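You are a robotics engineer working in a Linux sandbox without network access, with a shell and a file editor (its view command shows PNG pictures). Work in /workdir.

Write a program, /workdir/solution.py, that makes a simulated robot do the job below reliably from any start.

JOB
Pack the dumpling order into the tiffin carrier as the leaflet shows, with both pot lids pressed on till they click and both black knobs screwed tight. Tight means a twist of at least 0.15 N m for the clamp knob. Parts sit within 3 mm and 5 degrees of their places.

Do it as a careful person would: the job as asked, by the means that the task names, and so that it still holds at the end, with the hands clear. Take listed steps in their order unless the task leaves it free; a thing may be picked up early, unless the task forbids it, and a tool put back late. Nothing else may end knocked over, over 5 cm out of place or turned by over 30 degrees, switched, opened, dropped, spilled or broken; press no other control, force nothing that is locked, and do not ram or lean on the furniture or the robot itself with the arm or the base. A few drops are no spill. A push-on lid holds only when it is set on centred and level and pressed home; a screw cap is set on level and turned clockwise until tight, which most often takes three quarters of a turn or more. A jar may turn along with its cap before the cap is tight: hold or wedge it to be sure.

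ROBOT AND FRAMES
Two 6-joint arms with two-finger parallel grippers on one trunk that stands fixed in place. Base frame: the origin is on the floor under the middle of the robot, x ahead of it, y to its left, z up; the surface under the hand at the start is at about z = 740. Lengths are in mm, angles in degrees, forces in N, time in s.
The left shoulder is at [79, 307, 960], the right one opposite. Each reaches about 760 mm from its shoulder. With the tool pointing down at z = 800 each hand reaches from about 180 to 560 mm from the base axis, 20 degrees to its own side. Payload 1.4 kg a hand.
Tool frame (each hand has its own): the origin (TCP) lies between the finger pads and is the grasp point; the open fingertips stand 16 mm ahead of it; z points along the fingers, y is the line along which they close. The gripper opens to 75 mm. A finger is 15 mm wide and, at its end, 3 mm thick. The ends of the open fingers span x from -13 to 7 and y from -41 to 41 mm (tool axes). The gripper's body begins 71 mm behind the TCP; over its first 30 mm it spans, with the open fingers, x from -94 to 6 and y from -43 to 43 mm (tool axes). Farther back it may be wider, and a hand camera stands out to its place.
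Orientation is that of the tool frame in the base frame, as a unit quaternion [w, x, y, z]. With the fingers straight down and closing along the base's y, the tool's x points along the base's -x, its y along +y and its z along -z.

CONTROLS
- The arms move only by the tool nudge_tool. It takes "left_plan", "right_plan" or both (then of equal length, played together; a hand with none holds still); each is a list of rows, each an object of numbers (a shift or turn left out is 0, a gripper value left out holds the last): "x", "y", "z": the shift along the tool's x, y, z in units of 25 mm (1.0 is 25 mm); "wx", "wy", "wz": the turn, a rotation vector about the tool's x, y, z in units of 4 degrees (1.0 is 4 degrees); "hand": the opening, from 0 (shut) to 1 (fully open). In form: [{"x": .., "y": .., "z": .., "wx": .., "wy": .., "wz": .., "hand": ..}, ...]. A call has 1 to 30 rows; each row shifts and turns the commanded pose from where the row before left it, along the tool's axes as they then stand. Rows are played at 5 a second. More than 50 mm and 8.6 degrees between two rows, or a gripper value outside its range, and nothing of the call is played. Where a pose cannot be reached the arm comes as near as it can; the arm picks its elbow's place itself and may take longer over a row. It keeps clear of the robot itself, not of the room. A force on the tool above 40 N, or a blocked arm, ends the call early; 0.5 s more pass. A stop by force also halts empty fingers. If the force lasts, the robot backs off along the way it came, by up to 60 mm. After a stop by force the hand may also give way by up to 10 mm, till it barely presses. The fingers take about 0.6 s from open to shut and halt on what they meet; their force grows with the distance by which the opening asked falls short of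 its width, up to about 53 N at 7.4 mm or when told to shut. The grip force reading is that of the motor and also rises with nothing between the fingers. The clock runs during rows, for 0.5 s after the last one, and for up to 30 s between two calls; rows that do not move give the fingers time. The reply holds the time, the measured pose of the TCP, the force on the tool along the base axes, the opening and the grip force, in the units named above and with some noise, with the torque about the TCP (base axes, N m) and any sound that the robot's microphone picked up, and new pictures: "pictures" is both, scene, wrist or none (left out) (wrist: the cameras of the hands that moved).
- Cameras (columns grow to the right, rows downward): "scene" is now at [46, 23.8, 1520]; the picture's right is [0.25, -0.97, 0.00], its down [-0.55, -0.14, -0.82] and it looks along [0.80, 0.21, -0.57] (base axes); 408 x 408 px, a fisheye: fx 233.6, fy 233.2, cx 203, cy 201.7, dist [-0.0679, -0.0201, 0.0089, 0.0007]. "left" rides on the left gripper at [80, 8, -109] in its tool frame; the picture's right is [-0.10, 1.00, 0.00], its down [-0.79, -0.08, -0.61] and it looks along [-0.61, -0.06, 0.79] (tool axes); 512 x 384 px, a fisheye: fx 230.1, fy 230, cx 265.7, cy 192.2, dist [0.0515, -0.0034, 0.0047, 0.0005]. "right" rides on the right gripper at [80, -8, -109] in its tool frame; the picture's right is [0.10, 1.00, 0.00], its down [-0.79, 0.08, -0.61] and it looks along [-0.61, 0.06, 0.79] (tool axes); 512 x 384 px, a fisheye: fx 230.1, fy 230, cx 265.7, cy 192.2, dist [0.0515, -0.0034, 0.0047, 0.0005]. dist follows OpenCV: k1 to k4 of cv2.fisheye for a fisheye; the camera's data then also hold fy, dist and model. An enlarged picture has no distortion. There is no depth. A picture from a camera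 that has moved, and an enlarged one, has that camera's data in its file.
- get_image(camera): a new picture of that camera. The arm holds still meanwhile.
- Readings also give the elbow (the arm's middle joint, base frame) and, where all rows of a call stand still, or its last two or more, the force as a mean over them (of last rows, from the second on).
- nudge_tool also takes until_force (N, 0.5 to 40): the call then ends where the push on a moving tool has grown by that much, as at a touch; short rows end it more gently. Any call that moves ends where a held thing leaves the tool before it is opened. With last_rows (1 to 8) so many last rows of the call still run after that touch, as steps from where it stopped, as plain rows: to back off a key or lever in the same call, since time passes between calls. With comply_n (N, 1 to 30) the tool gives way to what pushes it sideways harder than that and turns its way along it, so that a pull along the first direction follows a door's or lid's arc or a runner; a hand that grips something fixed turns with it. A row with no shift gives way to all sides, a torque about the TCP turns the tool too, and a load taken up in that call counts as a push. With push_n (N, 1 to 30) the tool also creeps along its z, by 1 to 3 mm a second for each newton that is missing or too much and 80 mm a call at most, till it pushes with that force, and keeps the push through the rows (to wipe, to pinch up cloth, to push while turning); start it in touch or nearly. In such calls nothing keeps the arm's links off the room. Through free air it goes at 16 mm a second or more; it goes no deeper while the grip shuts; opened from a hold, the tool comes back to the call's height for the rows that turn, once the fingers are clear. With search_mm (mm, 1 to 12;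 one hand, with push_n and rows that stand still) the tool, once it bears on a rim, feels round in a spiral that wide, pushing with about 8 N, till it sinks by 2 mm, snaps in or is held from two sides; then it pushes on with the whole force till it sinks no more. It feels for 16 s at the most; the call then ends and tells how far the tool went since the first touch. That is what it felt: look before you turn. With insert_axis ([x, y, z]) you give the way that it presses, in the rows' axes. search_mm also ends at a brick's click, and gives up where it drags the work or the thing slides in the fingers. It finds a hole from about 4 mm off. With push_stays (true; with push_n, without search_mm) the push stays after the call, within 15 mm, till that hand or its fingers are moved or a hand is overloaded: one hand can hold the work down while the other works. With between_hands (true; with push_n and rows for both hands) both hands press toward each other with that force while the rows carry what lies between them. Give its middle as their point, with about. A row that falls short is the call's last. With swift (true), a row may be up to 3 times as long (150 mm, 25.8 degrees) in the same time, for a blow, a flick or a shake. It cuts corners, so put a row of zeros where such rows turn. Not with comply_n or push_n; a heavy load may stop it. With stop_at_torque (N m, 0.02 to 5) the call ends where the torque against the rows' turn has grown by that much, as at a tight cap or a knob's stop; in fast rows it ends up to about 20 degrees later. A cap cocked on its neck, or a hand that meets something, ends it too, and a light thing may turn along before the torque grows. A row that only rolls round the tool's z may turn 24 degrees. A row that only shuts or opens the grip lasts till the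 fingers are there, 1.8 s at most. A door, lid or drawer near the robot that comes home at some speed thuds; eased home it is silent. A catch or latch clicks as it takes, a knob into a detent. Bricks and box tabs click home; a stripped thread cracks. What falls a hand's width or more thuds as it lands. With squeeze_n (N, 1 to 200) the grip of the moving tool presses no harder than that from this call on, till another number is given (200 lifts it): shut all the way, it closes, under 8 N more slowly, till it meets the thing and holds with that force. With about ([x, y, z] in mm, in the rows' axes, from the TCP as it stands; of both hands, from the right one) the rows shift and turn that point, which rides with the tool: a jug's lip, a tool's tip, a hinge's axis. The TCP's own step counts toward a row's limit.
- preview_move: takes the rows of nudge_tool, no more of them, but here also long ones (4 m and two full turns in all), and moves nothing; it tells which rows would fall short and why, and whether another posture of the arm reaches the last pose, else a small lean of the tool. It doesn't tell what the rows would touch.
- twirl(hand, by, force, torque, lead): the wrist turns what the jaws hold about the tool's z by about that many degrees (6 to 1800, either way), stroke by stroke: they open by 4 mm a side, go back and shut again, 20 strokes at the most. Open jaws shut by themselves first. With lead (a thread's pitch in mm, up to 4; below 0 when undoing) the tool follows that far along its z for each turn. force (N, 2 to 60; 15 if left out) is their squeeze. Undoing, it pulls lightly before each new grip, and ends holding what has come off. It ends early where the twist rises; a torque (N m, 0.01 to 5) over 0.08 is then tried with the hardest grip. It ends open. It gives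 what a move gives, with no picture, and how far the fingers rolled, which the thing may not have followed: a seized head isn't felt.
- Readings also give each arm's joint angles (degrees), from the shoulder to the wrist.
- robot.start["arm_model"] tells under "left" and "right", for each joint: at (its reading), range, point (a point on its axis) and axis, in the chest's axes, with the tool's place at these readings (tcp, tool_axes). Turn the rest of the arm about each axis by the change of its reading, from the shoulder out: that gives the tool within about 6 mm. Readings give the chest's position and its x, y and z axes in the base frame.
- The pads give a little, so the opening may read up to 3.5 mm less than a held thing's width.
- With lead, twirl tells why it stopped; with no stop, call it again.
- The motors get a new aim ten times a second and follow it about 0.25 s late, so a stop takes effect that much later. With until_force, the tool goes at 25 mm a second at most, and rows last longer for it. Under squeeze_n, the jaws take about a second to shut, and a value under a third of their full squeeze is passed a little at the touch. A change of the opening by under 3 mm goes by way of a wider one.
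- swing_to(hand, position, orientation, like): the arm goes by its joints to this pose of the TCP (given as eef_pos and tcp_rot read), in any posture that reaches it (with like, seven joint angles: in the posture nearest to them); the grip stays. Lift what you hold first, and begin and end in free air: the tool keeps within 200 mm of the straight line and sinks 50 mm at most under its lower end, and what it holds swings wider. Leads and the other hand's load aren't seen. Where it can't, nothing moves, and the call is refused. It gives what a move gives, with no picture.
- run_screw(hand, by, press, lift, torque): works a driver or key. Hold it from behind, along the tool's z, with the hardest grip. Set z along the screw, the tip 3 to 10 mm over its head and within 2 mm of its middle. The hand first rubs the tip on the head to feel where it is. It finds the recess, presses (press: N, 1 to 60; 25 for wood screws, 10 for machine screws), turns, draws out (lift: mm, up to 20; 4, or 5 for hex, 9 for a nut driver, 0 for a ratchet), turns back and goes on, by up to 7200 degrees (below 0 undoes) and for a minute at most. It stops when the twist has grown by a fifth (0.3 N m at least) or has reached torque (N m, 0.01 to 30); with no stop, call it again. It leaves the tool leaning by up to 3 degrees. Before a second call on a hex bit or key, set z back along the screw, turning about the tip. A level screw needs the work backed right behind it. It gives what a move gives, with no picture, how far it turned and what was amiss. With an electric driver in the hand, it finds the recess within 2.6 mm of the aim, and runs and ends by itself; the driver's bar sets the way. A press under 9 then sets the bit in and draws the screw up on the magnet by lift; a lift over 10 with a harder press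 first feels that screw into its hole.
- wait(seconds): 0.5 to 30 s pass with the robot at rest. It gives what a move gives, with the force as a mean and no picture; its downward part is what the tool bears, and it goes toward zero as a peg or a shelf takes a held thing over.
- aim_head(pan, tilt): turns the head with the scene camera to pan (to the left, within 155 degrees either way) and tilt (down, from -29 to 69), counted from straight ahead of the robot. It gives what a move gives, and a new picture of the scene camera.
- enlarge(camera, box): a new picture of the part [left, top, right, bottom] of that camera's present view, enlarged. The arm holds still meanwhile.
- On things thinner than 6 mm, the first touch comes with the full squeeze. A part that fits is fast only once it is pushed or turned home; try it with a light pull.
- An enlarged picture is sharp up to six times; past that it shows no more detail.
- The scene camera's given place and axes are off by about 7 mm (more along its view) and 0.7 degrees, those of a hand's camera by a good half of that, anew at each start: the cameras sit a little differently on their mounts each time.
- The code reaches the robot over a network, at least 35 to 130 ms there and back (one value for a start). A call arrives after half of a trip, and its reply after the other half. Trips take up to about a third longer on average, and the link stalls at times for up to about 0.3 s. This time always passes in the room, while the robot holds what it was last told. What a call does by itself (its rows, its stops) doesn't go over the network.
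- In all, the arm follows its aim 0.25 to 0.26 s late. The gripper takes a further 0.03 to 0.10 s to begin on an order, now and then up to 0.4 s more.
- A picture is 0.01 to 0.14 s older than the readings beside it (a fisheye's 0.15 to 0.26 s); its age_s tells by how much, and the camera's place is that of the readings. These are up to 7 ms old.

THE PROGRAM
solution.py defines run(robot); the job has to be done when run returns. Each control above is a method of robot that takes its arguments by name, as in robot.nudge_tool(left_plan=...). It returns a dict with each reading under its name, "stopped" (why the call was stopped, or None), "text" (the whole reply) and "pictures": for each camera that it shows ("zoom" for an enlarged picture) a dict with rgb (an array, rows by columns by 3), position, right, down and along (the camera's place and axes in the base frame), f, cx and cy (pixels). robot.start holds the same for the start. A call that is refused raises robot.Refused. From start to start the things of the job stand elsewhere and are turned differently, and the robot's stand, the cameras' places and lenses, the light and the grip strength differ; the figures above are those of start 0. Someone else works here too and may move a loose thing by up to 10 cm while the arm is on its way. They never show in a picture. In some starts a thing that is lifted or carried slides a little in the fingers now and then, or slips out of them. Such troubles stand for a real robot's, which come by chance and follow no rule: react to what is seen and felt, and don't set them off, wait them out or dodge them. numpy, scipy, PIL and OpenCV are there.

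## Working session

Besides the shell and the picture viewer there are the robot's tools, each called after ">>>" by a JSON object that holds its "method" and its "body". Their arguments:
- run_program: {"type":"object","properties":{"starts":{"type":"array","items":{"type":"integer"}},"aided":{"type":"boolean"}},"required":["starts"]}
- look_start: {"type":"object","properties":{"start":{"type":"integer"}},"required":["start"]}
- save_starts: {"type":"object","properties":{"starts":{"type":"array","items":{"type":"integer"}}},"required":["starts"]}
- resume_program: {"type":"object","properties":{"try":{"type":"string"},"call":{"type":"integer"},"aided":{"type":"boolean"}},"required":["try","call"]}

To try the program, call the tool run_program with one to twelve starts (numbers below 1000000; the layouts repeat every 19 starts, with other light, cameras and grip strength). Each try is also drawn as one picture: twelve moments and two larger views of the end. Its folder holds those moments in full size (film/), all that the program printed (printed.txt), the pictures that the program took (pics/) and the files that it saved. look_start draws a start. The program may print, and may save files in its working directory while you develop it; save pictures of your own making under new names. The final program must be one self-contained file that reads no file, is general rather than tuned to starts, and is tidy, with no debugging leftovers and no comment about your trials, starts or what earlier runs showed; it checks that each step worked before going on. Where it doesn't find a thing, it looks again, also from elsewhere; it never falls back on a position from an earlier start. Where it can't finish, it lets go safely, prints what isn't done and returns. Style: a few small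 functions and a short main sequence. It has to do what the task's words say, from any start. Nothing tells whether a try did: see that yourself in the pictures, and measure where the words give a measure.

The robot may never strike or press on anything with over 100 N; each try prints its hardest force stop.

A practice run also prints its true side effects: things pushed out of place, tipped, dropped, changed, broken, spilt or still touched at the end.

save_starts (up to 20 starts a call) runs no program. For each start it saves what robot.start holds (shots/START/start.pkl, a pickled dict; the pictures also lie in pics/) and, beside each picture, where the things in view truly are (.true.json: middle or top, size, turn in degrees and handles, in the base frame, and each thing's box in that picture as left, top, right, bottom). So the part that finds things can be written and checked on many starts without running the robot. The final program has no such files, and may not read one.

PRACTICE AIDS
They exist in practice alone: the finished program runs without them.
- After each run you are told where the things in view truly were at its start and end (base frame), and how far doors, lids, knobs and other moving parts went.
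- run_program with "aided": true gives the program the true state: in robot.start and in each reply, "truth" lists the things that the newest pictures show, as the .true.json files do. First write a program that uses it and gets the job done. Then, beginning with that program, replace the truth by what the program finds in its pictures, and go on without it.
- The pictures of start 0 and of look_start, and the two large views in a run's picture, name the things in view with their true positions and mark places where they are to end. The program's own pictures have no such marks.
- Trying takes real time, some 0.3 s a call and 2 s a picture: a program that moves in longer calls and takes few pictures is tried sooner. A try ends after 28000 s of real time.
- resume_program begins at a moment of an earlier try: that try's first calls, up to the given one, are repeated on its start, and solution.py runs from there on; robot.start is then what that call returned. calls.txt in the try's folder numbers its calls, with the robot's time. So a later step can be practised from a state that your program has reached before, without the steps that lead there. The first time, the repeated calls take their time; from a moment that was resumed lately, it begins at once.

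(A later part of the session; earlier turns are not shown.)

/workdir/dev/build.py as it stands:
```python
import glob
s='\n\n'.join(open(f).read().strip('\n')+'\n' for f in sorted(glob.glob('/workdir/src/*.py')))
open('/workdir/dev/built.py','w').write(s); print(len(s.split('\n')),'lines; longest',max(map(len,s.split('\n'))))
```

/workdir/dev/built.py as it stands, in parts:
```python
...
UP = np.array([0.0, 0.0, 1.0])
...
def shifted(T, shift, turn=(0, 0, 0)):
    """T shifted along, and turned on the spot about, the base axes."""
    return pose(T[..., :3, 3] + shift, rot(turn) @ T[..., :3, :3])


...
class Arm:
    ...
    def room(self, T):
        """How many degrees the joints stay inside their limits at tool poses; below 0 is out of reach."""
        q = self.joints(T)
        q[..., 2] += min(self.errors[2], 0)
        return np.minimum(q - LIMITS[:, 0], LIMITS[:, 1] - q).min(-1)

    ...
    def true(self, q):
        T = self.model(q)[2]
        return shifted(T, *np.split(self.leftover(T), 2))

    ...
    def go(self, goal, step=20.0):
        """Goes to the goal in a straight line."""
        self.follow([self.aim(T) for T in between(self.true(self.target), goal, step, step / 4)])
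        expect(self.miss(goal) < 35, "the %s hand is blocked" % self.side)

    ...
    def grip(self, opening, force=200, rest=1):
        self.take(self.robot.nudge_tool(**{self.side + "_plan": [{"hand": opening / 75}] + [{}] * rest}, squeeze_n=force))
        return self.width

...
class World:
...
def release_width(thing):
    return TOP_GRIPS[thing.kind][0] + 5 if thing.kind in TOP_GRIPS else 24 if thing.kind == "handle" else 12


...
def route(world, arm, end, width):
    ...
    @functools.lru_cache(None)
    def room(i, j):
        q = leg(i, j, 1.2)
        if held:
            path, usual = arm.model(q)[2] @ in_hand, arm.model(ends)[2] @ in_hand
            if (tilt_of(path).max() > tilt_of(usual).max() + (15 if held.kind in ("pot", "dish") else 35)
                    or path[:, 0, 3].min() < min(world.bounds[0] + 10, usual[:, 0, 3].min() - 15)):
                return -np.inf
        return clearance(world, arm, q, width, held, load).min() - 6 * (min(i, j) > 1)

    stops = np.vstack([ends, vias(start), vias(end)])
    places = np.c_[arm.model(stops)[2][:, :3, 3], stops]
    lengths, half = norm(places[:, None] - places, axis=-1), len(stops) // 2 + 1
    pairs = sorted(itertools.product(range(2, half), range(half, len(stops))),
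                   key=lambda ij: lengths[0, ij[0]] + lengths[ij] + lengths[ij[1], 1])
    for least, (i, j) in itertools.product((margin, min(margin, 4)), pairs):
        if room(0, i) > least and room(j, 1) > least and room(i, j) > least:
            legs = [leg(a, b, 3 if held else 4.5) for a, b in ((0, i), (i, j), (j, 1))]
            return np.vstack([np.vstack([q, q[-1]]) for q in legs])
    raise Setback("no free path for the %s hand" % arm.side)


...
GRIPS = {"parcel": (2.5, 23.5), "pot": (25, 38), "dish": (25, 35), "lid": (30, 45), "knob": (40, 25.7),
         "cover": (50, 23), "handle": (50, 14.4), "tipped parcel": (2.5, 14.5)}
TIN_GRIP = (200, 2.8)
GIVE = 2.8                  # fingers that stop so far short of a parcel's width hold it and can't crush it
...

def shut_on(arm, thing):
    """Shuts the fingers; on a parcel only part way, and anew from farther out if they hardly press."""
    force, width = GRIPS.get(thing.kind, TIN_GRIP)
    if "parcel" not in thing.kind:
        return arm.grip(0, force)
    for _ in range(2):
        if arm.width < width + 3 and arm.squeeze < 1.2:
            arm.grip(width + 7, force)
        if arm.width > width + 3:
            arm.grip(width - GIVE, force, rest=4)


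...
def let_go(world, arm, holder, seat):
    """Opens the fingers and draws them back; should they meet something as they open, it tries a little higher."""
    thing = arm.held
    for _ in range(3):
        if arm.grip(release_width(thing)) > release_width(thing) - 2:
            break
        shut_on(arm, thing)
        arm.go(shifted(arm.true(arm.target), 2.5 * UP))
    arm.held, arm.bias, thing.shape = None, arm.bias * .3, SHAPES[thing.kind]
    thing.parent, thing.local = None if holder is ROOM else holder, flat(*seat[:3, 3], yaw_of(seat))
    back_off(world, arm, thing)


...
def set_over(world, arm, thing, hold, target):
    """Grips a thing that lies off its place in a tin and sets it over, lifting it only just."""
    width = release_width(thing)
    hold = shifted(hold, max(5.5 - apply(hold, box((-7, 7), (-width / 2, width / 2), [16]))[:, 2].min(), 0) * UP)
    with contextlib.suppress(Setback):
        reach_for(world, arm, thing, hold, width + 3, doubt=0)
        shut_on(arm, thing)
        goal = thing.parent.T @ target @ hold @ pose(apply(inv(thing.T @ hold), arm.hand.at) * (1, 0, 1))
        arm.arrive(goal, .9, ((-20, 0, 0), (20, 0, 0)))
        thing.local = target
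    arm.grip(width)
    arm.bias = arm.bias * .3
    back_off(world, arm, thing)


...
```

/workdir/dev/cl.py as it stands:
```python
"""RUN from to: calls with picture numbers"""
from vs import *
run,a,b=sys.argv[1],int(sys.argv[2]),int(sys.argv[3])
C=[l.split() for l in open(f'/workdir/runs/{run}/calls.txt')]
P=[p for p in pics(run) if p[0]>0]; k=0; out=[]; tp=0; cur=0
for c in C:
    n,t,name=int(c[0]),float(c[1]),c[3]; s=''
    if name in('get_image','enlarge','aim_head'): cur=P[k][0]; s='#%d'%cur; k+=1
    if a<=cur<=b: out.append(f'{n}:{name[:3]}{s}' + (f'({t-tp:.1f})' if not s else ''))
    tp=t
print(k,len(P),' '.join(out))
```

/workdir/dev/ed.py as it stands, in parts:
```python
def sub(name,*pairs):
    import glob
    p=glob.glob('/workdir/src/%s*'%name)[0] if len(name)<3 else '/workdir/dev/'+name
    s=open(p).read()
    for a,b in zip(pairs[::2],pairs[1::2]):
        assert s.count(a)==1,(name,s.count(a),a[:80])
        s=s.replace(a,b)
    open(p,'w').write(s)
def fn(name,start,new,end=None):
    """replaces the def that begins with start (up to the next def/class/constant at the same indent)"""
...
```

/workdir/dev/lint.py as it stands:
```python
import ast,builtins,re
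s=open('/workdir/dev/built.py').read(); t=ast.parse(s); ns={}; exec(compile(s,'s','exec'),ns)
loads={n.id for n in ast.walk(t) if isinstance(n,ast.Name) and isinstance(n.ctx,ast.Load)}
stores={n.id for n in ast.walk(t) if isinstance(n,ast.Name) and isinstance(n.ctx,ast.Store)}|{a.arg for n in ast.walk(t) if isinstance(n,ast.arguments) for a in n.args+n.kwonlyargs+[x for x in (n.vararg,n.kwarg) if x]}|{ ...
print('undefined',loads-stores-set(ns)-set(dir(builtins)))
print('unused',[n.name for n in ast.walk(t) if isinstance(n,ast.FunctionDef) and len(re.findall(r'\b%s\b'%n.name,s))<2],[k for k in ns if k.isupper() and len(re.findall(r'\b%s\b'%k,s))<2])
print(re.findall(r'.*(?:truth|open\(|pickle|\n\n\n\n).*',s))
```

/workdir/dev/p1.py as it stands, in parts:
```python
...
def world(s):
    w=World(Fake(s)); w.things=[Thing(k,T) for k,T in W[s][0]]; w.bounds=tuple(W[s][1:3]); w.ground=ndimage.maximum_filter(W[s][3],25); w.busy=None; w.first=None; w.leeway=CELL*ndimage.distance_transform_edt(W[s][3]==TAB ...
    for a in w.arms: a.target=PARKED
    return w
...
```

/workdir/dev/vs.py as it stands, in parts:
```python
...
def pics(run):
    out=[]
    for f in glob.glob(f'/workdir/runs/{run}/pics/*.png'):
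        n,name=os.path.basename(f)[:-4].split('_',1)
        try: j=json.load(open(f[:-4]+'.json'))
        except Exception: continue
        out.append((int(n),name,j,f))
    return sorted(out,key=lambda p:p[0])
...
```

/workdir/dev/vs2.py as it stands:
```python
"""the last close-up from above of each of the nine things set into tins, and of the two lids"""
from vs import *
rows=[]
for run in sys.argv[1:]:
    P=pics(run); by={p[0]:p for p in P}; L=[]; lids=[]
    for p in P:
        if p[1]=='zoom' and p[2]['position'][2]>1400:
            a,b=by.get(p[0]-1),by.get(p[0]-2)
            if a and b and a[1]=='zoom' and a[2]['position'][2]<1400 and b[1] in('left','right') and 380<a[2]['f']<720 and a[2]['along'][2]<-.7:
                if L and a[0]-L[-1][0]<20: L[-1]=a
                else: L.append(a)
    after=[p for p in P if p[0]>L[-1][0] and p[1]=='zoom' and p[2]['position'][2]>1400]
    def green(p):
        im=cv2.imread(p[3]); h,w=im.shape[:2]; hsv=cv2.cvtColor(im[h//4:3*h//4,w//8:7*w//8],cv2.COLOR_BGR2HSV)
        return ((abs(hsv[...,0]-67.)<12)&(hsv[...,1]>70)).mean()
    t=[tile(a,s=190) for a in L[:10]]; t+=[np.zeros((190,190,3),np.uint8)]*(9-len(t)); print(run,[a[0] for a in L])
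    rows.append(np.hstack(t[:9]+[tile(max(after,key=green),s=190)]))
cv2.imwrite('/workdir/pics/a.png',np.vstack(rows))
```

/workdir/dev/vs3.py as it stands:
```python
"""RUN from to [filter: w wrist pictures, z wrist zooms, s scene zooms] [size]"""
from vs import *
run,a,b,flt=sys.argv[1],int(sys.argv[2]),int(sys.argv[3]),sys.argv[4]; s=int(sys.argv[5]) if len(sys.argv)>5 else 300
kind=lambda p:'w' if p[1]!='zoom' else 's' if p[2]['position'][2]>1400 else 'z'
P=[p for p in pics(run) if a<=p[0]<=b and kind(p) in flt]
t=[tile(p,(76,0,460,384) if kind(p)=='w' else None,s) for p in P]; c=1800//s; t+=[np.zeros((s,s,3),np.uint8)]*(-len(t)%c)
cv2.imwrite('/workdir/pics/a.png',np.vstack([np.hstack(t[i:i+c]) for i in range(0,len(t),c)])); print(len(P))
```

```bash
cd /workdir; ls -ld --time-style=full-iso runs/04[3-9]* | awk '{print $7,$9}'; for r in 049_start146 049_start149 049_start137; do echo $r; head -5 runs/$r/printed.txt; done; cd dev; export OMP_NUM_THREADS=1 OPENBLAS_NUM_THREADS=1; python3 - <<'E'
from vs import *
for run in ('049_start146',):
    P=pics(run); print(len(P), P[-1][0])
E
cat f7.py; cat ed.py
```

```text
12:07:58.729110006 runs/043_start120
12:07:52.905109761 runs/043_start133
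12:07:39.525109196 runs/043_start135
12:07:12.277108047 runs/043_start138
12:29:09.657163612 runs/044_start133
12:32:49.477172883 runs/045_start133
12:37:07.913183784 runs/046_start133
12:42:05.513196336 runs/047_start133
13:33:09.521325571 runs/048_start140
13:15:17.109280338 runs/048_start141
13:33:39.309326827 runs/048_start142
13:40:00.657342912 runs/048_start144
14:32:40.417476185 runs/049_start137
14:06:27.993409863 runs/049_start143
14:18:40.005440738 runs/049_start146
14:31:09.921472368 runs/049_start149
049_start146
Setback after 6 steps: stopped in row 6 (left hand): the held thing left the tool; the commanded pose is now the measured one
Setback after 7 steps: the parcel has shifted in the fingers
Setback after 15 steps: stopped in row 6 (left hand): the held thing left the tool; the commanded pose is now the measured one
Setback after 15 steps: the handle is not where it was
Setback after 15 steps: the handle is not where it was
049_start149
Setback after 6 steps: no free path for the left hand
Setback after 6 steps: no free path for the left hand
049_start137
Setback after 0 steps: the parcel is not where it was
Setback after 12 steps: stopped in row 24 (right hand): the held thing left the tool; the commanded pose is now the measured one
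460 1060
from load import *
from vs import pics
import time
run='048_start141'; by={p[0]:p for p in pics(run)}
pic=lambda n:{**by[n][2],'rgb':cv2.imread(by[n][3])[...,::-1].copy()}
whole=[p for p in by.values() if p[1]=='scene'][-1]
head=Thing('camera',camera_pose(whole[2]))
def views(ns):
    out=[]
    for n in ns:
        out.append(View(pic(n),Thing('camera',camera_pose(pic(n)),head)))
    return out
fr=Thing('frame',flat(395,35,TABLE,-87)); blue=Thing('blue tin',fr.T@flat(0,0,PLATE),fr)
known=[fr,blue,Thing('red tin',flat(509,380,TABLE,-91)),Thing('cover',flat(650,-161,TABLE,-98)),Thing('parcel',flat(419,553,TABLE,32)),Thing('parcel',flat(388,371,TABLE,141)),Thing('pot',flat(390,-180,TABLE)),Thing('pot',flat(427,-244,TABLE)),Thing('lid',flat(380,-304,TABLE)),Thing('lid',flat(519,-294,TABLE))]
ims=[]
for k,ns in enumerate((range(422,432),range(513,523),range(567,577),range(693,703))):
    v=views(ns)
    if not k:
        for reach in (16,10,5): sh=fit(v,known[2:],known,{head:np.array([9,9,9,1,1,1.])},reach)
        print('calib %.2f'%agreement(sh))
    top=TopView(v,(340,600)); t0=time.time(); r=top.find_aslant('yellow tin',[fr,blue])
    for t in r:
        print(t.at.round(1),rotvec(inv(flat(0,0,0,yaw_of(t.T)))@t.T).round(1),round(yaw_of(t.T),1),fit(v,[t],[t],{},3)[t],'%.1fs'%(time.time()-t0))
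    ims.append(overlay(v[0],r+[blue],r+known,1)[100:,:])
    for kind,base in (('red tin',flat(470,330,TABLE+7,90)),('cover',flat(580,-161,TABLE+7,90)),('cover',flat(580,-161,TABLE+79,90)),('red tin',flat(450,380,TABLE+43,90))) if not k else (): print('  neg',kind,[(t.at.round(),fit(v,[t],[t],{},3)[t]) for t in top.find_aslant(kind,[Thing('blue tin',base)]*(1+int((base[2,3]-TABLE)//36)))])
cv2.imwrite('/workdir/pics/a.png',np.hstack(ims)[...,::-1])
def sub(name,*pairs):
    import glob
    p=glob.glob('/workdir/src/%s*'%name)[0] if len(name)<3 else '/workdir/dev/'+name
    s=open(p).read()
    for a,b in zip(pairs[::2],pairs[1::2]):
        assert s.count(a)==1,(name,s.count(a),a[:80])
        s=s.replace(a,b)
    open(p,'w').write(s)
def fn(name,start,new,end=None):
    """replaces the def that begins with start (up to the next def/class/constant at the same indent)"""
    import glob,re
    p=glob.glob('/workdir/src/%s*'%name)[0]; s=open(p).read()
    assert s.count(start)==1,(name,s.count(start),start)
    a=s.index(start); ind=len(start)-len(start.lstrip())
    m=re.compile(r'\n\n+ {0,%d}\S'%ind).search(s,a); b=m.start() if m else len(s.rstrip())
    s=s[:a]+new.strip('\n')+s[b:] if new.strip() else s[:a].rstrip('\n')+s[b:]
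    open(p,'w').write(s)
```

```bash
cd /workdir; cp -r src src_bak12; cd dev; export OMP_NUM_THREADS=1 OPENBLAS_NUM_THREADS=1; python3 - <<'E'
from ed import *
fn('h','def shut_on','''
def shut(arm, thing):
    """Shuts the fingers; on a parcel only part way."""
    force, width = GRIPS.get(thing.kind, TIN_GRIP)
    arm.grip(*((width - GIVE, force, 4) if "parcel" in thing.kind else (0, force)))


def shut_on(arm, thing):
    """Grips the thing; a parcel anew from farther out if the fingers hardly press."""
    force, width = GRIPS.get(thing.kind, TIN_GRIP)
    if "parcel" not in thing.kind:
        return shut(arm, thing)
    for _ in range(2):
        if arm.width < width + 3 and arm.squeeze < 1.2:
            arm.grip(width + 7, force)
        if arm.width > width + 3:
            shut(arm, thing)


def release(arm, thing):
    """Opens the fingers. Should they jam against something as they open, they shut again and try a little higher."""
    for _ in range(4):
        if arm.grip(release_width(thing)) > release_width(thing) - 2:
            return
        shut(arm, thing)
        arm.go(shifted(arm.true(arm.target), 2.5 * UP))
    arm.grip(release_width(thing))
''')
sub('h','''    """Opens the fingers and draws them back; should they meet something as they open, it tries a little higher."""
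    thing = arm.held
    for _ in range(3):
        if arm.grip(release_width(thing)) > release_width(thing) - 2:
            break
        shut_on(arm, thing)
        arm.go(shifted(arm.true(arm.target), 2.5 * UP))
''','''    """Opens the fingers and draws them back."""
    thing = arm.held
    release(arm, thing)
''','''        thing.local = target
    arm.grip(width)
''','''        thing.local = target
    release(arm, thing)
''')
E
python3 cl.py 049_start146 760 900 | cut -c1-2500; python3 vs3.py 049_start146 800 900 wzs 300
```

```text
457 457 707:get#765 708:nud(2.3) 709:get#767 710:nud(2.0) 711:nud(1.8) 712:nud(2.7) 713:nud(8.2) 714:swi(0.8) 715:nud(6.5) 716:get#774 717:nud(1.8) 718:get#776 719:nud(1.9) 720:nud(4.9) 721:nud(2.4) 722:nud(5.4) 723:enl#782 724:enl#783 725:enl#784 726:enl#785 727:enl#786 728:enl#787 729:enl#788 730:enl#789 731:enl#790 732:enl#791 733:nud(9.2) 734:get#793 735:nud(2.1) 736:get#795 737:nud(2.0) 738:nud(1.9) 739:nud(1.8) 740:get#799 741:nud(5.9) 742:get#801 743:nud(2.1) 744:get#803 745:enl#804 746:enl#805 747:enl#806 748:nud(2.5) 749:nud(1.8) 750:nud(1.8) 751:nud(1.9) 752:get#811 753:enl#812 754:enl#813 755:enl#814 756:nud(2.7) 757:get#816 758:enl#817 759:enl#818 760:enl#819 761:nud(2.5) 762:get#821 763:nud(1.8) 764:nud(1.2) 765:nud(1.8) 766:get#825 767:enl#826 768:enl#827 769:nud(5.8) 770:swi(0.9) 771:nud(6.5) 772:get#832 773:nud(2.1) 774:get#834 775:nud(1.9) 776:nud(1.5) 777:nud(2.6) 778:nud(1.0) 779:nud(1.2) 780:nud(6.7) 781:swi(0.8) 782:swi(0.9) 783:enl#843 784:enl#844 785:enl#845 786:enl#846 787:enl#847 788:enl#848 789:enl#849 790:enl#850 791:enl#851 792:enl#852 793:nud(9.3) 794:get#854 795:nud(1.4) 796:nud(6.3) 797:swi(0.8) 798:swi(0.8) 799:enl#859 800:enl#860 801:enl#861 802:enl#862 803:enl#863 804:enl#864 805:enl#865 806:enl#866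 807:enl#867 808:enl#868 809:nud(7.4) 810:get#870 811:nud(1.4) 812:nud(6.2) 813:swi(0.9) 814:swi(0.8) 815:enl#875 816:enl#876 817:enl#877 818:enl#878 819:enl#879 820:enl#880 821:enl#881 822:enl#882 823:enl#883 824:enl#884 825:nud(7.3) 826:get#886 827:nud(1.1) 828:nud(6.2) 829:swi(0.9) 830:swi(0.8) 831:enl#892 832:enl#893 833:enl#894 834:enl#895 835:enl#896 836:enl#897 837:enl#898 838:enl#899 839:enl#900
61
```

View /workdir/pics/a.png

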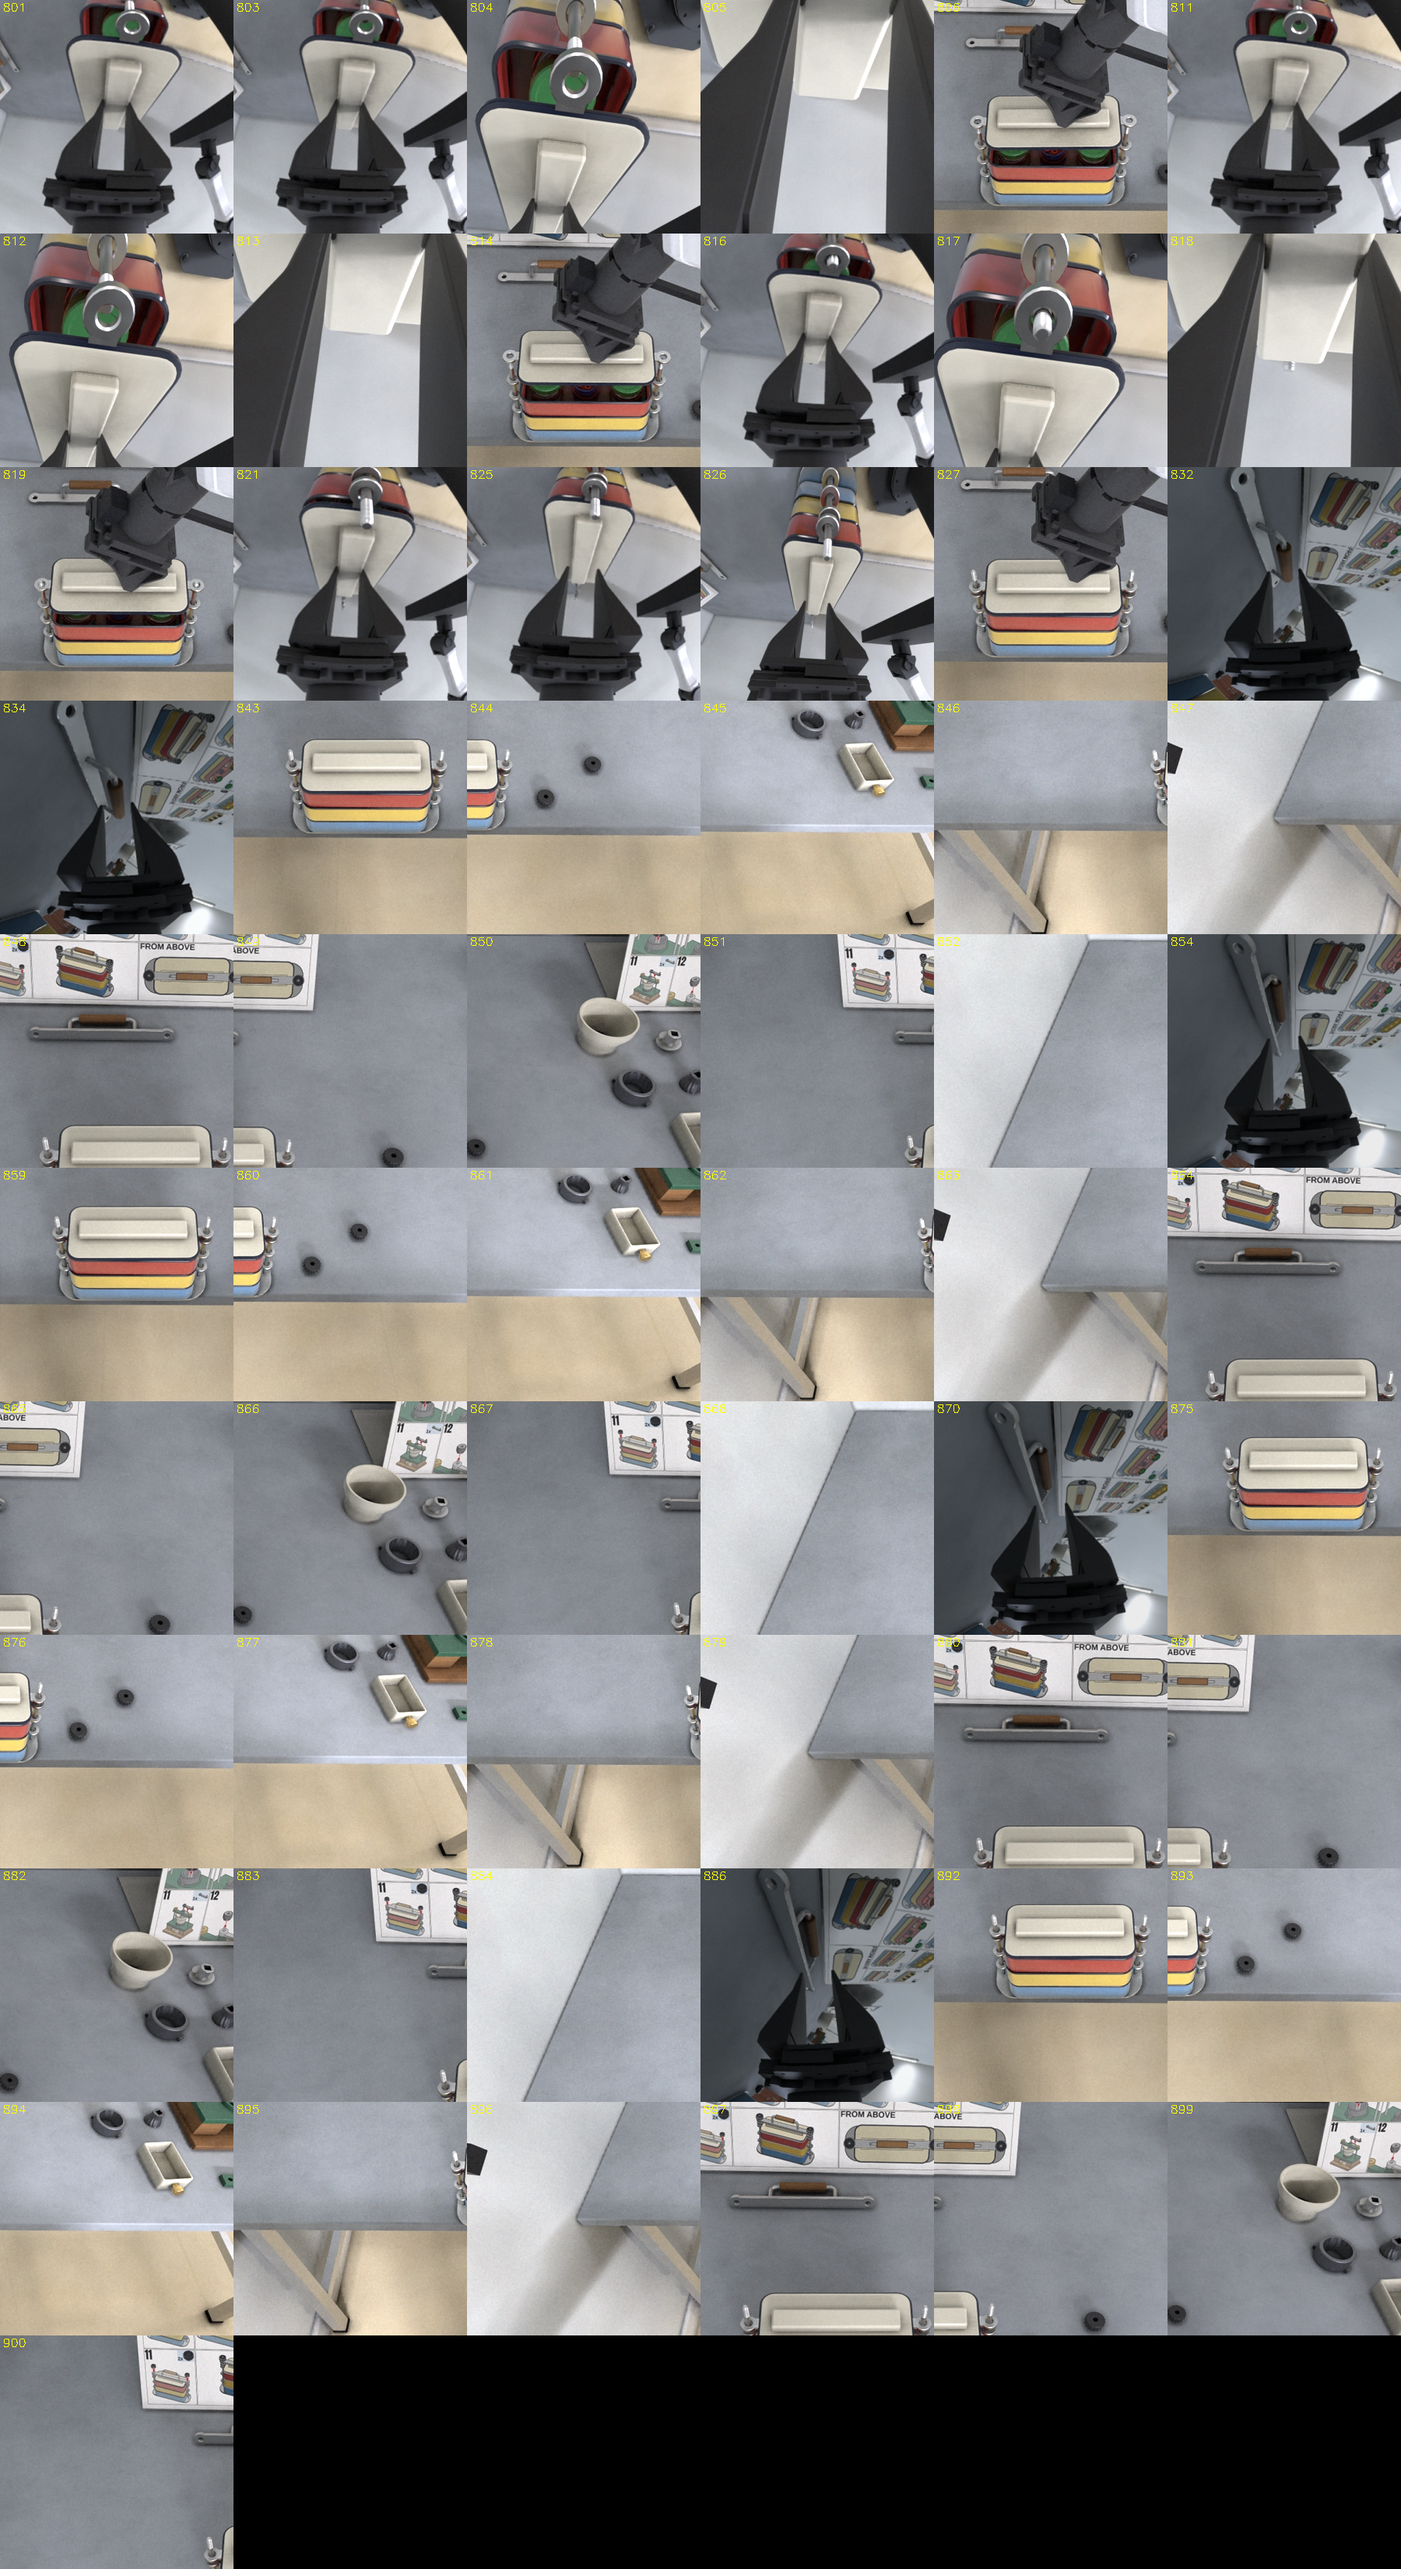

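```bash
cd /workdir/dev; export OMP_NUM_THREADS=1 OPENBLAS_NUM_THREADS=1; python3 cl.py 049_start149 0 760 | tr ' ' '\n' | sed -n '420,640p' | tr '\n' ' '; python3 vs2.py 049_start149 049_start137; cp ../pics/a.png ../pics/b.png; python3 vs.py 049_start149 049_start137; cp ../pics/a.png ../pics/c.png
```

```text
418:nud(1.8) 419:nud(1.8) 420:nud(1.7) 421:get#468 422:nud(1.9) 423:nud(1.8) 424:get#471 425:nud(1.8) 426:nud(1.1) 427:nud(2.2) 428:nud(4.9) 429:get#476 430:enl#477 431:enl#478 432:nud(11.5) 433:nud(4.6) 434:get#481 435:nud(2.0) 436:nud(1.7) 437:get#484 438:nud(1.8) 439:nud(3.0) 440:nud(2.2) 441:nud(5.8) 442:enl#490 443:enl#491 444:enl#492 445:enl#493 446:enl#494 447:enl#495 448:enl#496 449:enl#497 450:enl#498 451:enl#499 452:nud(8.5) 453:nud(1.0) 454:get#502 455:get#503 456:enl#504 457:nud(8.7) 458:get#506 459:nud(2.2) 460:nud(1.8) 461:nud(1.7) 462:nud(1.8) 463:get#511 464:nud(1.9) 465:nud(1.8) 466:nud(3.1) 467:nud(1.8) 468:get#517 469:nud(7.7) 470:get#519 471:nud(2.2) 472:nud(1.7) 473:nud(1.6) 474:nud(1.0) 475:nud(1.8) 476:get#525 477:nud(5.4) 478:get#527 479:nud(2.1) 480:get#529 481:nud(2.1) 482:nud(2.4) 483:nud(1.7) 484:get#533 485:nud(7.2) 486:get#535 487:nud(2.4) 488:get#538 489:nud(2.2) 490:nud(1.8) 491:nud(1.8) 492:nud(1.7) 493:get#543 494:nud(1.7) 495:nud(5.9) 496:nud(1.5) 497:nud(1.2) 498:nud(1.1) 499:nud(1.8) 500:nud(3.6) 501:get#551 502:enl#552 503:enl#553 504:nud(6.1) 505:get#555 506:nud(2.0) 507:nud(1.8) 508:get#558 509:nud(1.9) 510:nud(1.2) 511:nud(1.8) 512:get#562 513:nud(5.6) 514:get#565 515:nud(2.0) 516:nud(1.7) 517:nud(1.8) 518:nud(1.8) 519:get#570 520:enl#571 521:enl#572 522:enl#573 523:nud(2.7) 524:get#575 525:enl#576 526:enl#577 527:enl#578 528:nud(2.8) 529:get#580 530:nud(1.8) 531:nud(1.2) 532:nud(2.3) 533:get#584 534:enl#585 535:enl#586 536:nud(5.7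) 537:swi(0.7) 538:nud(4.9) 539:get#590 540:nud(1.9) 541:nud(1.8) 542:get#593 543:nud(1.9) 544:nud(1.8) 545:nud(1.6) 546:nud(1.7) 547:get#598 548:nud(6.9) 549:get#601 550:nud(2.1) 551:nud(1.8) 552:nud(1.8) 553:nud(1.8) 554:get#606 555:nud(1.9) 556:nud(1.8) 557:get#609 558:nud(1.9) 559:get#611 560:nud(1.7) 561:nud(1.1) 562:nud(1.8) 563:nud(2.4) 564:get#616 565:enl#617 566:enl#618 567:nud(7.2) 568:get#620 569:nud(2.0) 570:nud(1.7) 571:get#623 572:nud(2.0) 573:nud(1.7) 574:nud(1.8) 575:nud(1.8) 576:nud(1.5) 577:nud(2.0) 578:get#630 579:nud(6.0) 580:get#633 581:nud(2.2) 582:nud(1.7) 583:get#636 584:nud(1.9) 585:get#638 586:nud(1.9) 587:get#640 588:nud(1.7) 589:nud(1.3) 590:nud(2.0) 591:nud(2.6) 592:get#645 593:enl#646 594:enl#647 595:nud(6.0) 596:get#649 597:nud(1.9) 598:get#651 599:nud(1.9) 600:nud(1.8) 601:nud(1.5) 602:nud(1.8) 603:get#656 604:nud(7.4) 605:nud(3.7) 606:get#659 607:nud(2.4) 608:nud(1.8) 609:nud(1.7) 610:nud(1.8) 611:get#664 612:nud(1.9) 613:nud(1.2) 614:nud(1.9) 615:nud(2.6) 616:get#670 617:enl#671 618:enl#672 619:nud(5.5) 620:get#674 621:nud(1.9) 622:get#676 623:nud(1.9) 624:nud(1.8) 625:nud(1.6) 626:nud(1.7) 627:get#681 628:nud(6.6) 629:get#683 630:get#684 631:nud(2.0) 632:nud(1.8) 633:nud(1.7) 634:get#688 635:enl#689 636:enl#690 637:nud(2.2) 638:get#692 049_start149 [267, 293, 328, 413, 477, 552, 617, 646, 671]
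049_start137 [289, 340, 380, 446, 477, 509, 575, 603, 630]
049_start149 []
049_start137 [630]
```

View /workdir/pics/b.png

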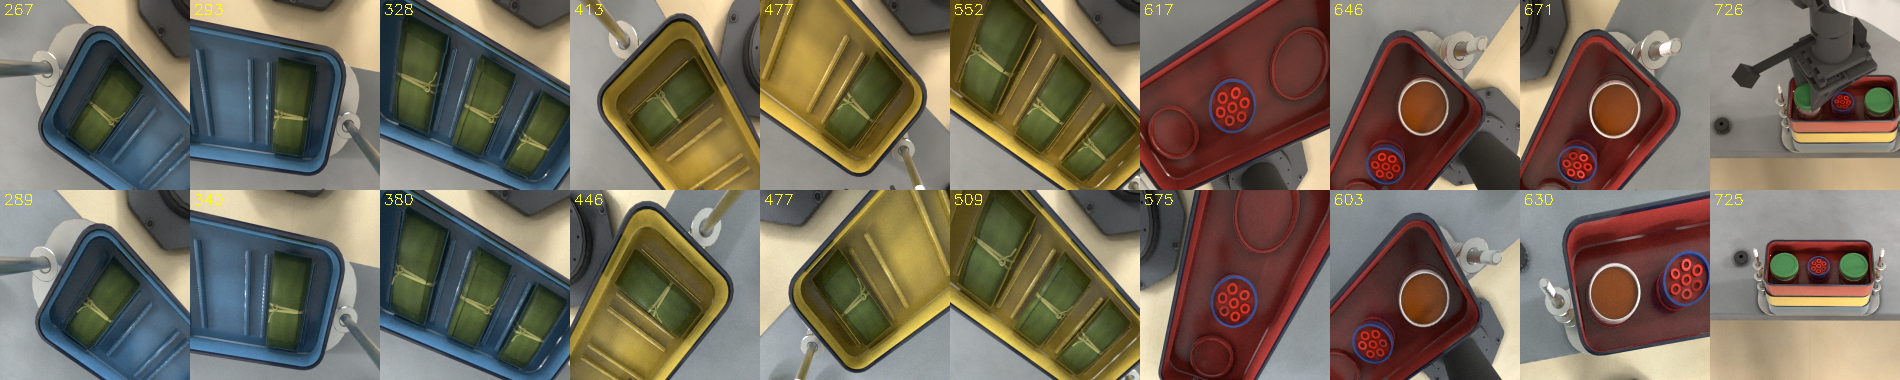

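View /workdir/pics/c.png

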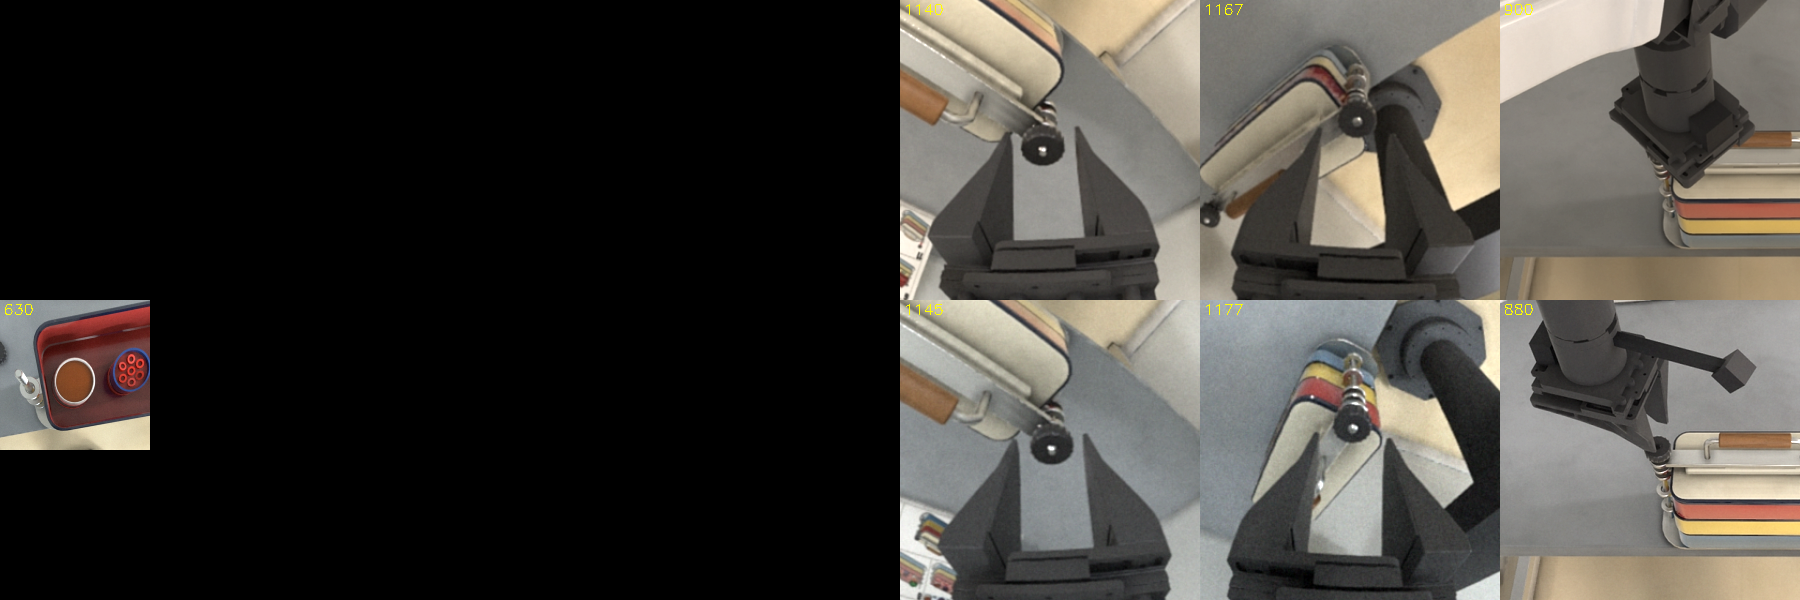

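```bash
cd /workdir/dev; export OMP_NUM_THREADS=1 OPENBLAS_NUM_THREADS=1; python3 cl.py 049_start149 395 480; python3 vs3.py 049_start149 400 476 ws 225; cat mock.py | head -120
```

```text
374 374 352:get#396 353:enl#397 354:enl#398 355:nud(4.7) 356:get#400 357:nud(2.0) 358:get#402 359:nud(2.0) 360:nud(2.2) 361:nud(1.8) 362:nud(1.7) 363:nud(1.8) 364:nud(1.8) 365:nud(1.1) 366:nud(1.8) 367:nud(4.0) 368:get#412 369:enl#413 370:enl#414 371:nud(19.8) 372:get#417 373:nud(1.8) 374:get#419 375:nud(2.0) 376:nud(2.4) 377:nud(1.8) 378:get#423 379:nud(3.2) 380:get#425 381:nud(2.7) 382:get#427 383:nud(3.7) 384:get#429 385:nud(2.0) 386:nud(1.8) 387:nud(1.5) 388:nud(1.2) 389:nud(1.8) 390:get#435 391:nud(1.2) 392:nud(6.2) 393:swi(0.8) 394:swi(0.8) 395:enl#441 396:enl#442 397:enl#443 398:enl#444 399:enl#445 400:enl#446 401:enl#447 402:enl#448 403:enl#449 404:enl#450 405:nud(6.9) 406:get#452 407:nud(1.8) 408:nud(1.8) 409:get#455 410:nud(1.8) 411:nud(1.7) 412:nud(2.2) 413:nud(2.0) 414:get#460 415:nud(7.0) 416:get#462 417:nud(2.3) 418:nud(1.8) 419:nud(1.8) 420:nud(1.7) 421:get#468 422:nud(1.9) 423:nud(1.8) 424:get#471 425:nud(1.8) 426:nud(1.1) 427:nud(2.2) 428:nud(4.9) 429:get#476 430:enl#477 431:enl#478 432:nud(11.5) 433:nud(4.6)
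28
"""whole sequence on an ideal robot, with the looks stubbed; random setbacks with a seed"""
from load import *
import os
import load as L,random,traceback
W=pickle.load(open('/workdir/dev/worlds.pkl','rb'))
SLACK*=0
class Mock:
    class Refused(Exception): pass
    def __init__(s,k):
        s.start=pickle.load(open(f'/workdir/shots/{k}/start.pkl','rb')); s.n=0; s.rows=0; s.width={a:75 for a in SIDES}; s.tw=0
        def rd(a): w,x,y,z=s.start[a+'_tcp_rot']; return pose(s.start[a+'_eef_pos'],Rotation.from_quat([x,y,z,w]).as_matrix())
        s.T={a:rd(a) for a in SIDES}
    def aim_head(s,**k): return s.start
    def reply(s,**k):
        s.n+=1; r=dict(stopped=None,heard=random.choice(['snap',None]),**k)
        for a in SIDES:
            x,y,z,w=Rotation.from_matrix(s.T[a][:3,:3]).as_quat(); r.update({a+'_tcp_rot':[w,x,y,z],a+'_eef_pos':s.T[a][:3,3],a+'_gripper_width':s.width[a],a+'_gripper_force':4,a+'_torque':[0,0,.4*(s.width[a]==25.7 and s.kt(a)>5.8)]})
        return r
    def kt(s,a): return max([v for k,v in s.w.turns.items() if (k.at[1]>0)==(a=='left')]+[0])
    def nudge_tool(s,**k):
        json.dumps(k)
        for a in SIDES:
            for ro in k.get(a+'_plan',[]):
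                d=np.array([25*ro.get(c,0) for c in 'xyz']); t=np.array([4.*ro.get('w'+c,0) for c in 'xyz']); s.rows+=1
                assert norm(d)<=50 and norm(t)<=8.6 and 0<=ro.get('hand',0)<=1 and len(k[a+'_plan'])<=30
                s.T[a]=s.T[a]@pose(d,rot(t))
                if 'hand' in ro:
                    s.width[a]=ro['hand']*75
                    if (ro['hand']==0 or k.get('squeeze_n')==2.5) and 'squeeze_n' in k:
                        p=s.w.arms[a=='right'].hand.at[None]; t=min(s.w.things,key=lambda t:t.distance(p)[0]-10*(t.kind=='knob'))
                        s.width[a]=5.8 if t.kind=='frame' else GRIPS.get(t.kind,TIN_GRIP)[1]
        r=s.reply()
        if 'stop_at_torque' in k and s.kt('left' if 'left_plan' in k else 'right')>5.3: r['stopped']='torque'
        return r
    def swing_to(s,**k): json.dumps(k); return s.reply()
def sim(arg):
    k,p=arg; random.seed(k); R=Mock(k); w=R.w=World(R); w.things=[Thing(kd,T) for kd,T in W[k][0]]; w.bounds=tuple(W[k][1:3]); w.ground=ndimage.maximum_filter(W[k][3],25); w.leeway=CELL*ndimage.distance_transform_edt(W[k][3]==TABLE)-6
    out=[]; L.print=lambda *a:out.append(' '.join(map(str,a))[9:]); gone=[]
    def look(w,a,free={},close=(),reach=6.):
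        R.n+=1+len(close)+bool(close); v=(.1,100) if random.random()<p else (.8,100); return collections.defaultdict(lambda:v)
    f0=World.__dict__.get('f0',World.forget); World.f0=f0
    def forget(w,t): gone.append(t); f0(w,t)
    def survey(w): R.n+=10; w.things+=[Thing(t.kind,flat(*t.at[:2],TABLE,yaw_of(t.T))) for t in gone]; gone[:]=[]
    w.upright=set(w.of_kind('parcel')); World.tell_lie=lambda *a:0; Arm.snap=lambda *a:0; L.enlarged=lambda *a:0; L.check_way=lambda *a:0
    World.look,World.survey,World.forget=look,survey,forget; t0=time.time()
    try:
        play({arm: sweep(arm.q, PARKED, 5) for arm in w.arms}); work(w); clear_hands(w)
    except Exception: out.append(traceback.format_exc()[-700:])
    print('s%d'%k,'calls',R.n,'rows',R.rows,'open',len(open_steps(w)),'%.0fs'%(time.time()-t0),out,flush=True)
if __name__=='__main__':
    multiprocessing.Pool(int(os.environ.get("NP",2))).map(sim,[(int(s),float(sys.argv[1])) for s in sys.argv[2:] or range(19)],1)
```

View /workdir/pics/a.png

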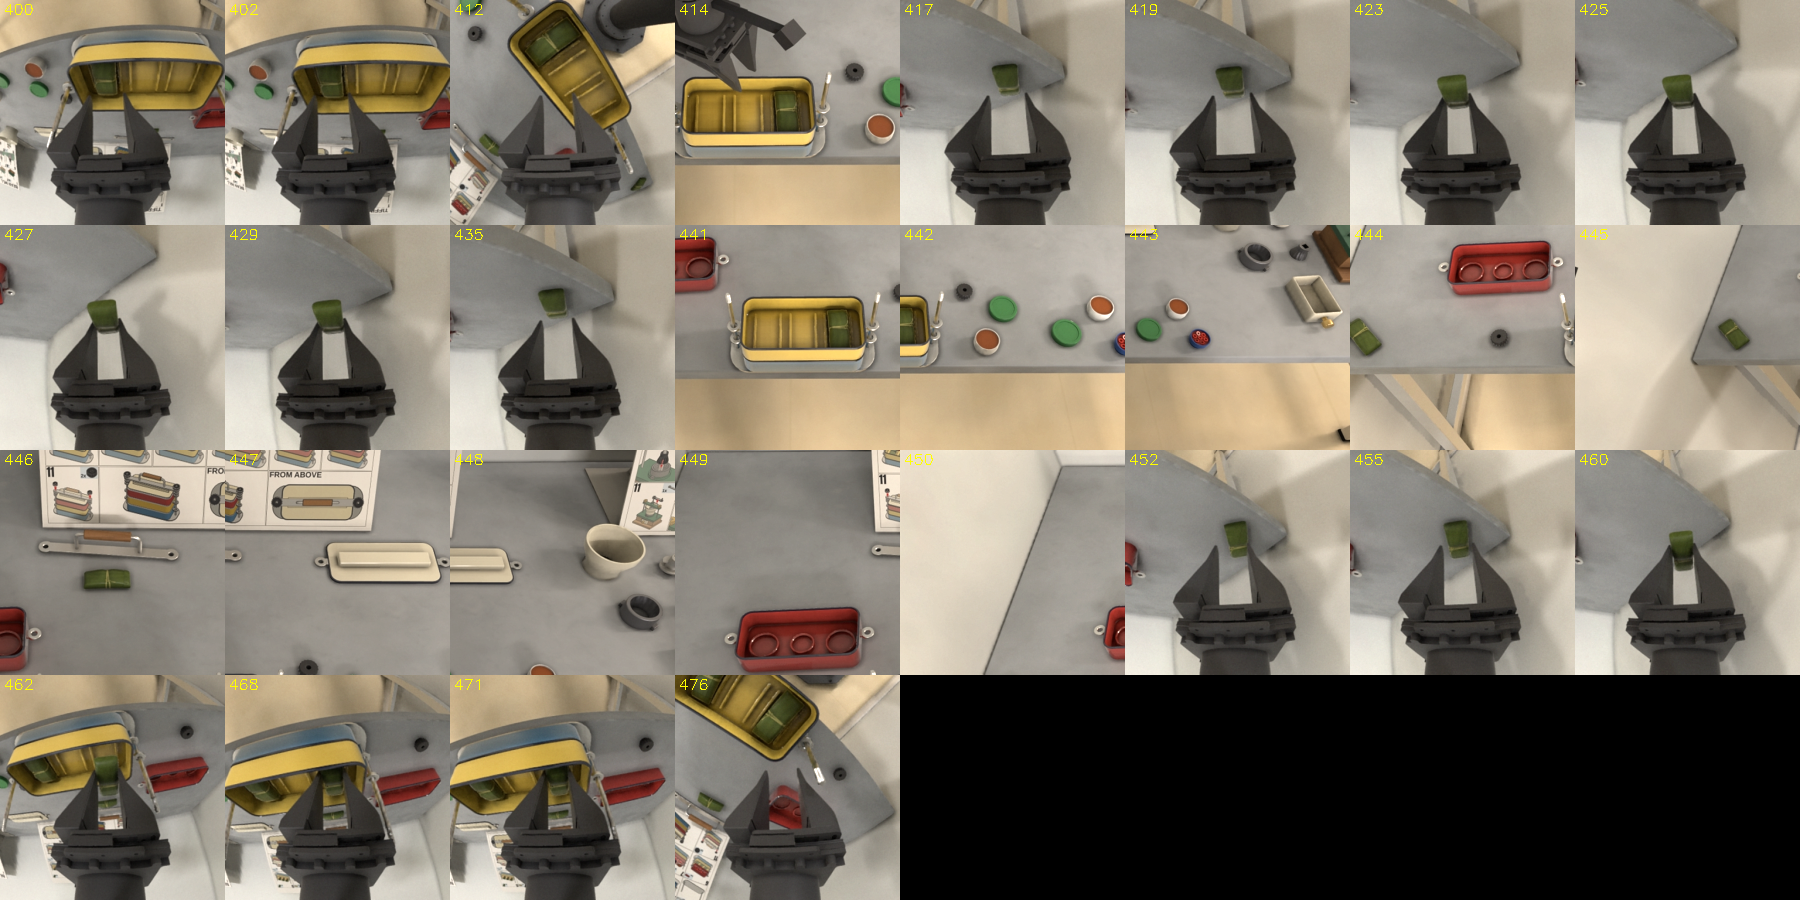

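```bash
cd /workdir/dev; export OMP_NUM_THREADS=1 OPENBLAS_NUM_THREADS=1; python3 - <<'E'
from ed import *
sub('g','''    def room(i, j):
''','''    def room(i, j, edge):
''','''< min(world.bounds[0] + 10, usual[:, 0, 3].min() - 15)):''','''< min(edge, usual[:, 0, 3].min() - 15)):''',
'''    for least, (i, j) in itertools.product((margin, min(margin, 4)), pairs):
        if room(0, i) > least and room(j, 1) > least and room(i, j) > least:
''','''    # A load stays over the table, unless there is no other way.
    demands = [(margin, world.bounds[0] + 10), (min(margin, 4), world.bounds[0] + 10), (min(margin, 4), 0)]
    for (least, edge), (i, j) in itertools.product(demands, pairs):
        if room(0, i, edge) > least and room(j, 1, edge) > least and room(i, j, edge) > least:
''')
E
python3 build.py; python3 lint.py; NP=1 python3 mock.py 0.01 10; cp built.py ../solution.py; cp built.py pure_v4.py; python3 -c "print([(s,s%19) for s in (145,147,148,152,157,158,153,154,155,150,151,156)])"
```

```text
2094 lines; longest 131
undefined set()
unused [] []
[]
s10 calls 784 rows 4803 open 0 33s ['fter 11 steps: the pot has shifted in the fingers']
[(145, 12), (147, 14), (148, 15), (152, 0), (157, 5), (158, 6), (153, 1), (154, 2), (155, 3), (150, 17), (151, 18), (156, 4)]
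```

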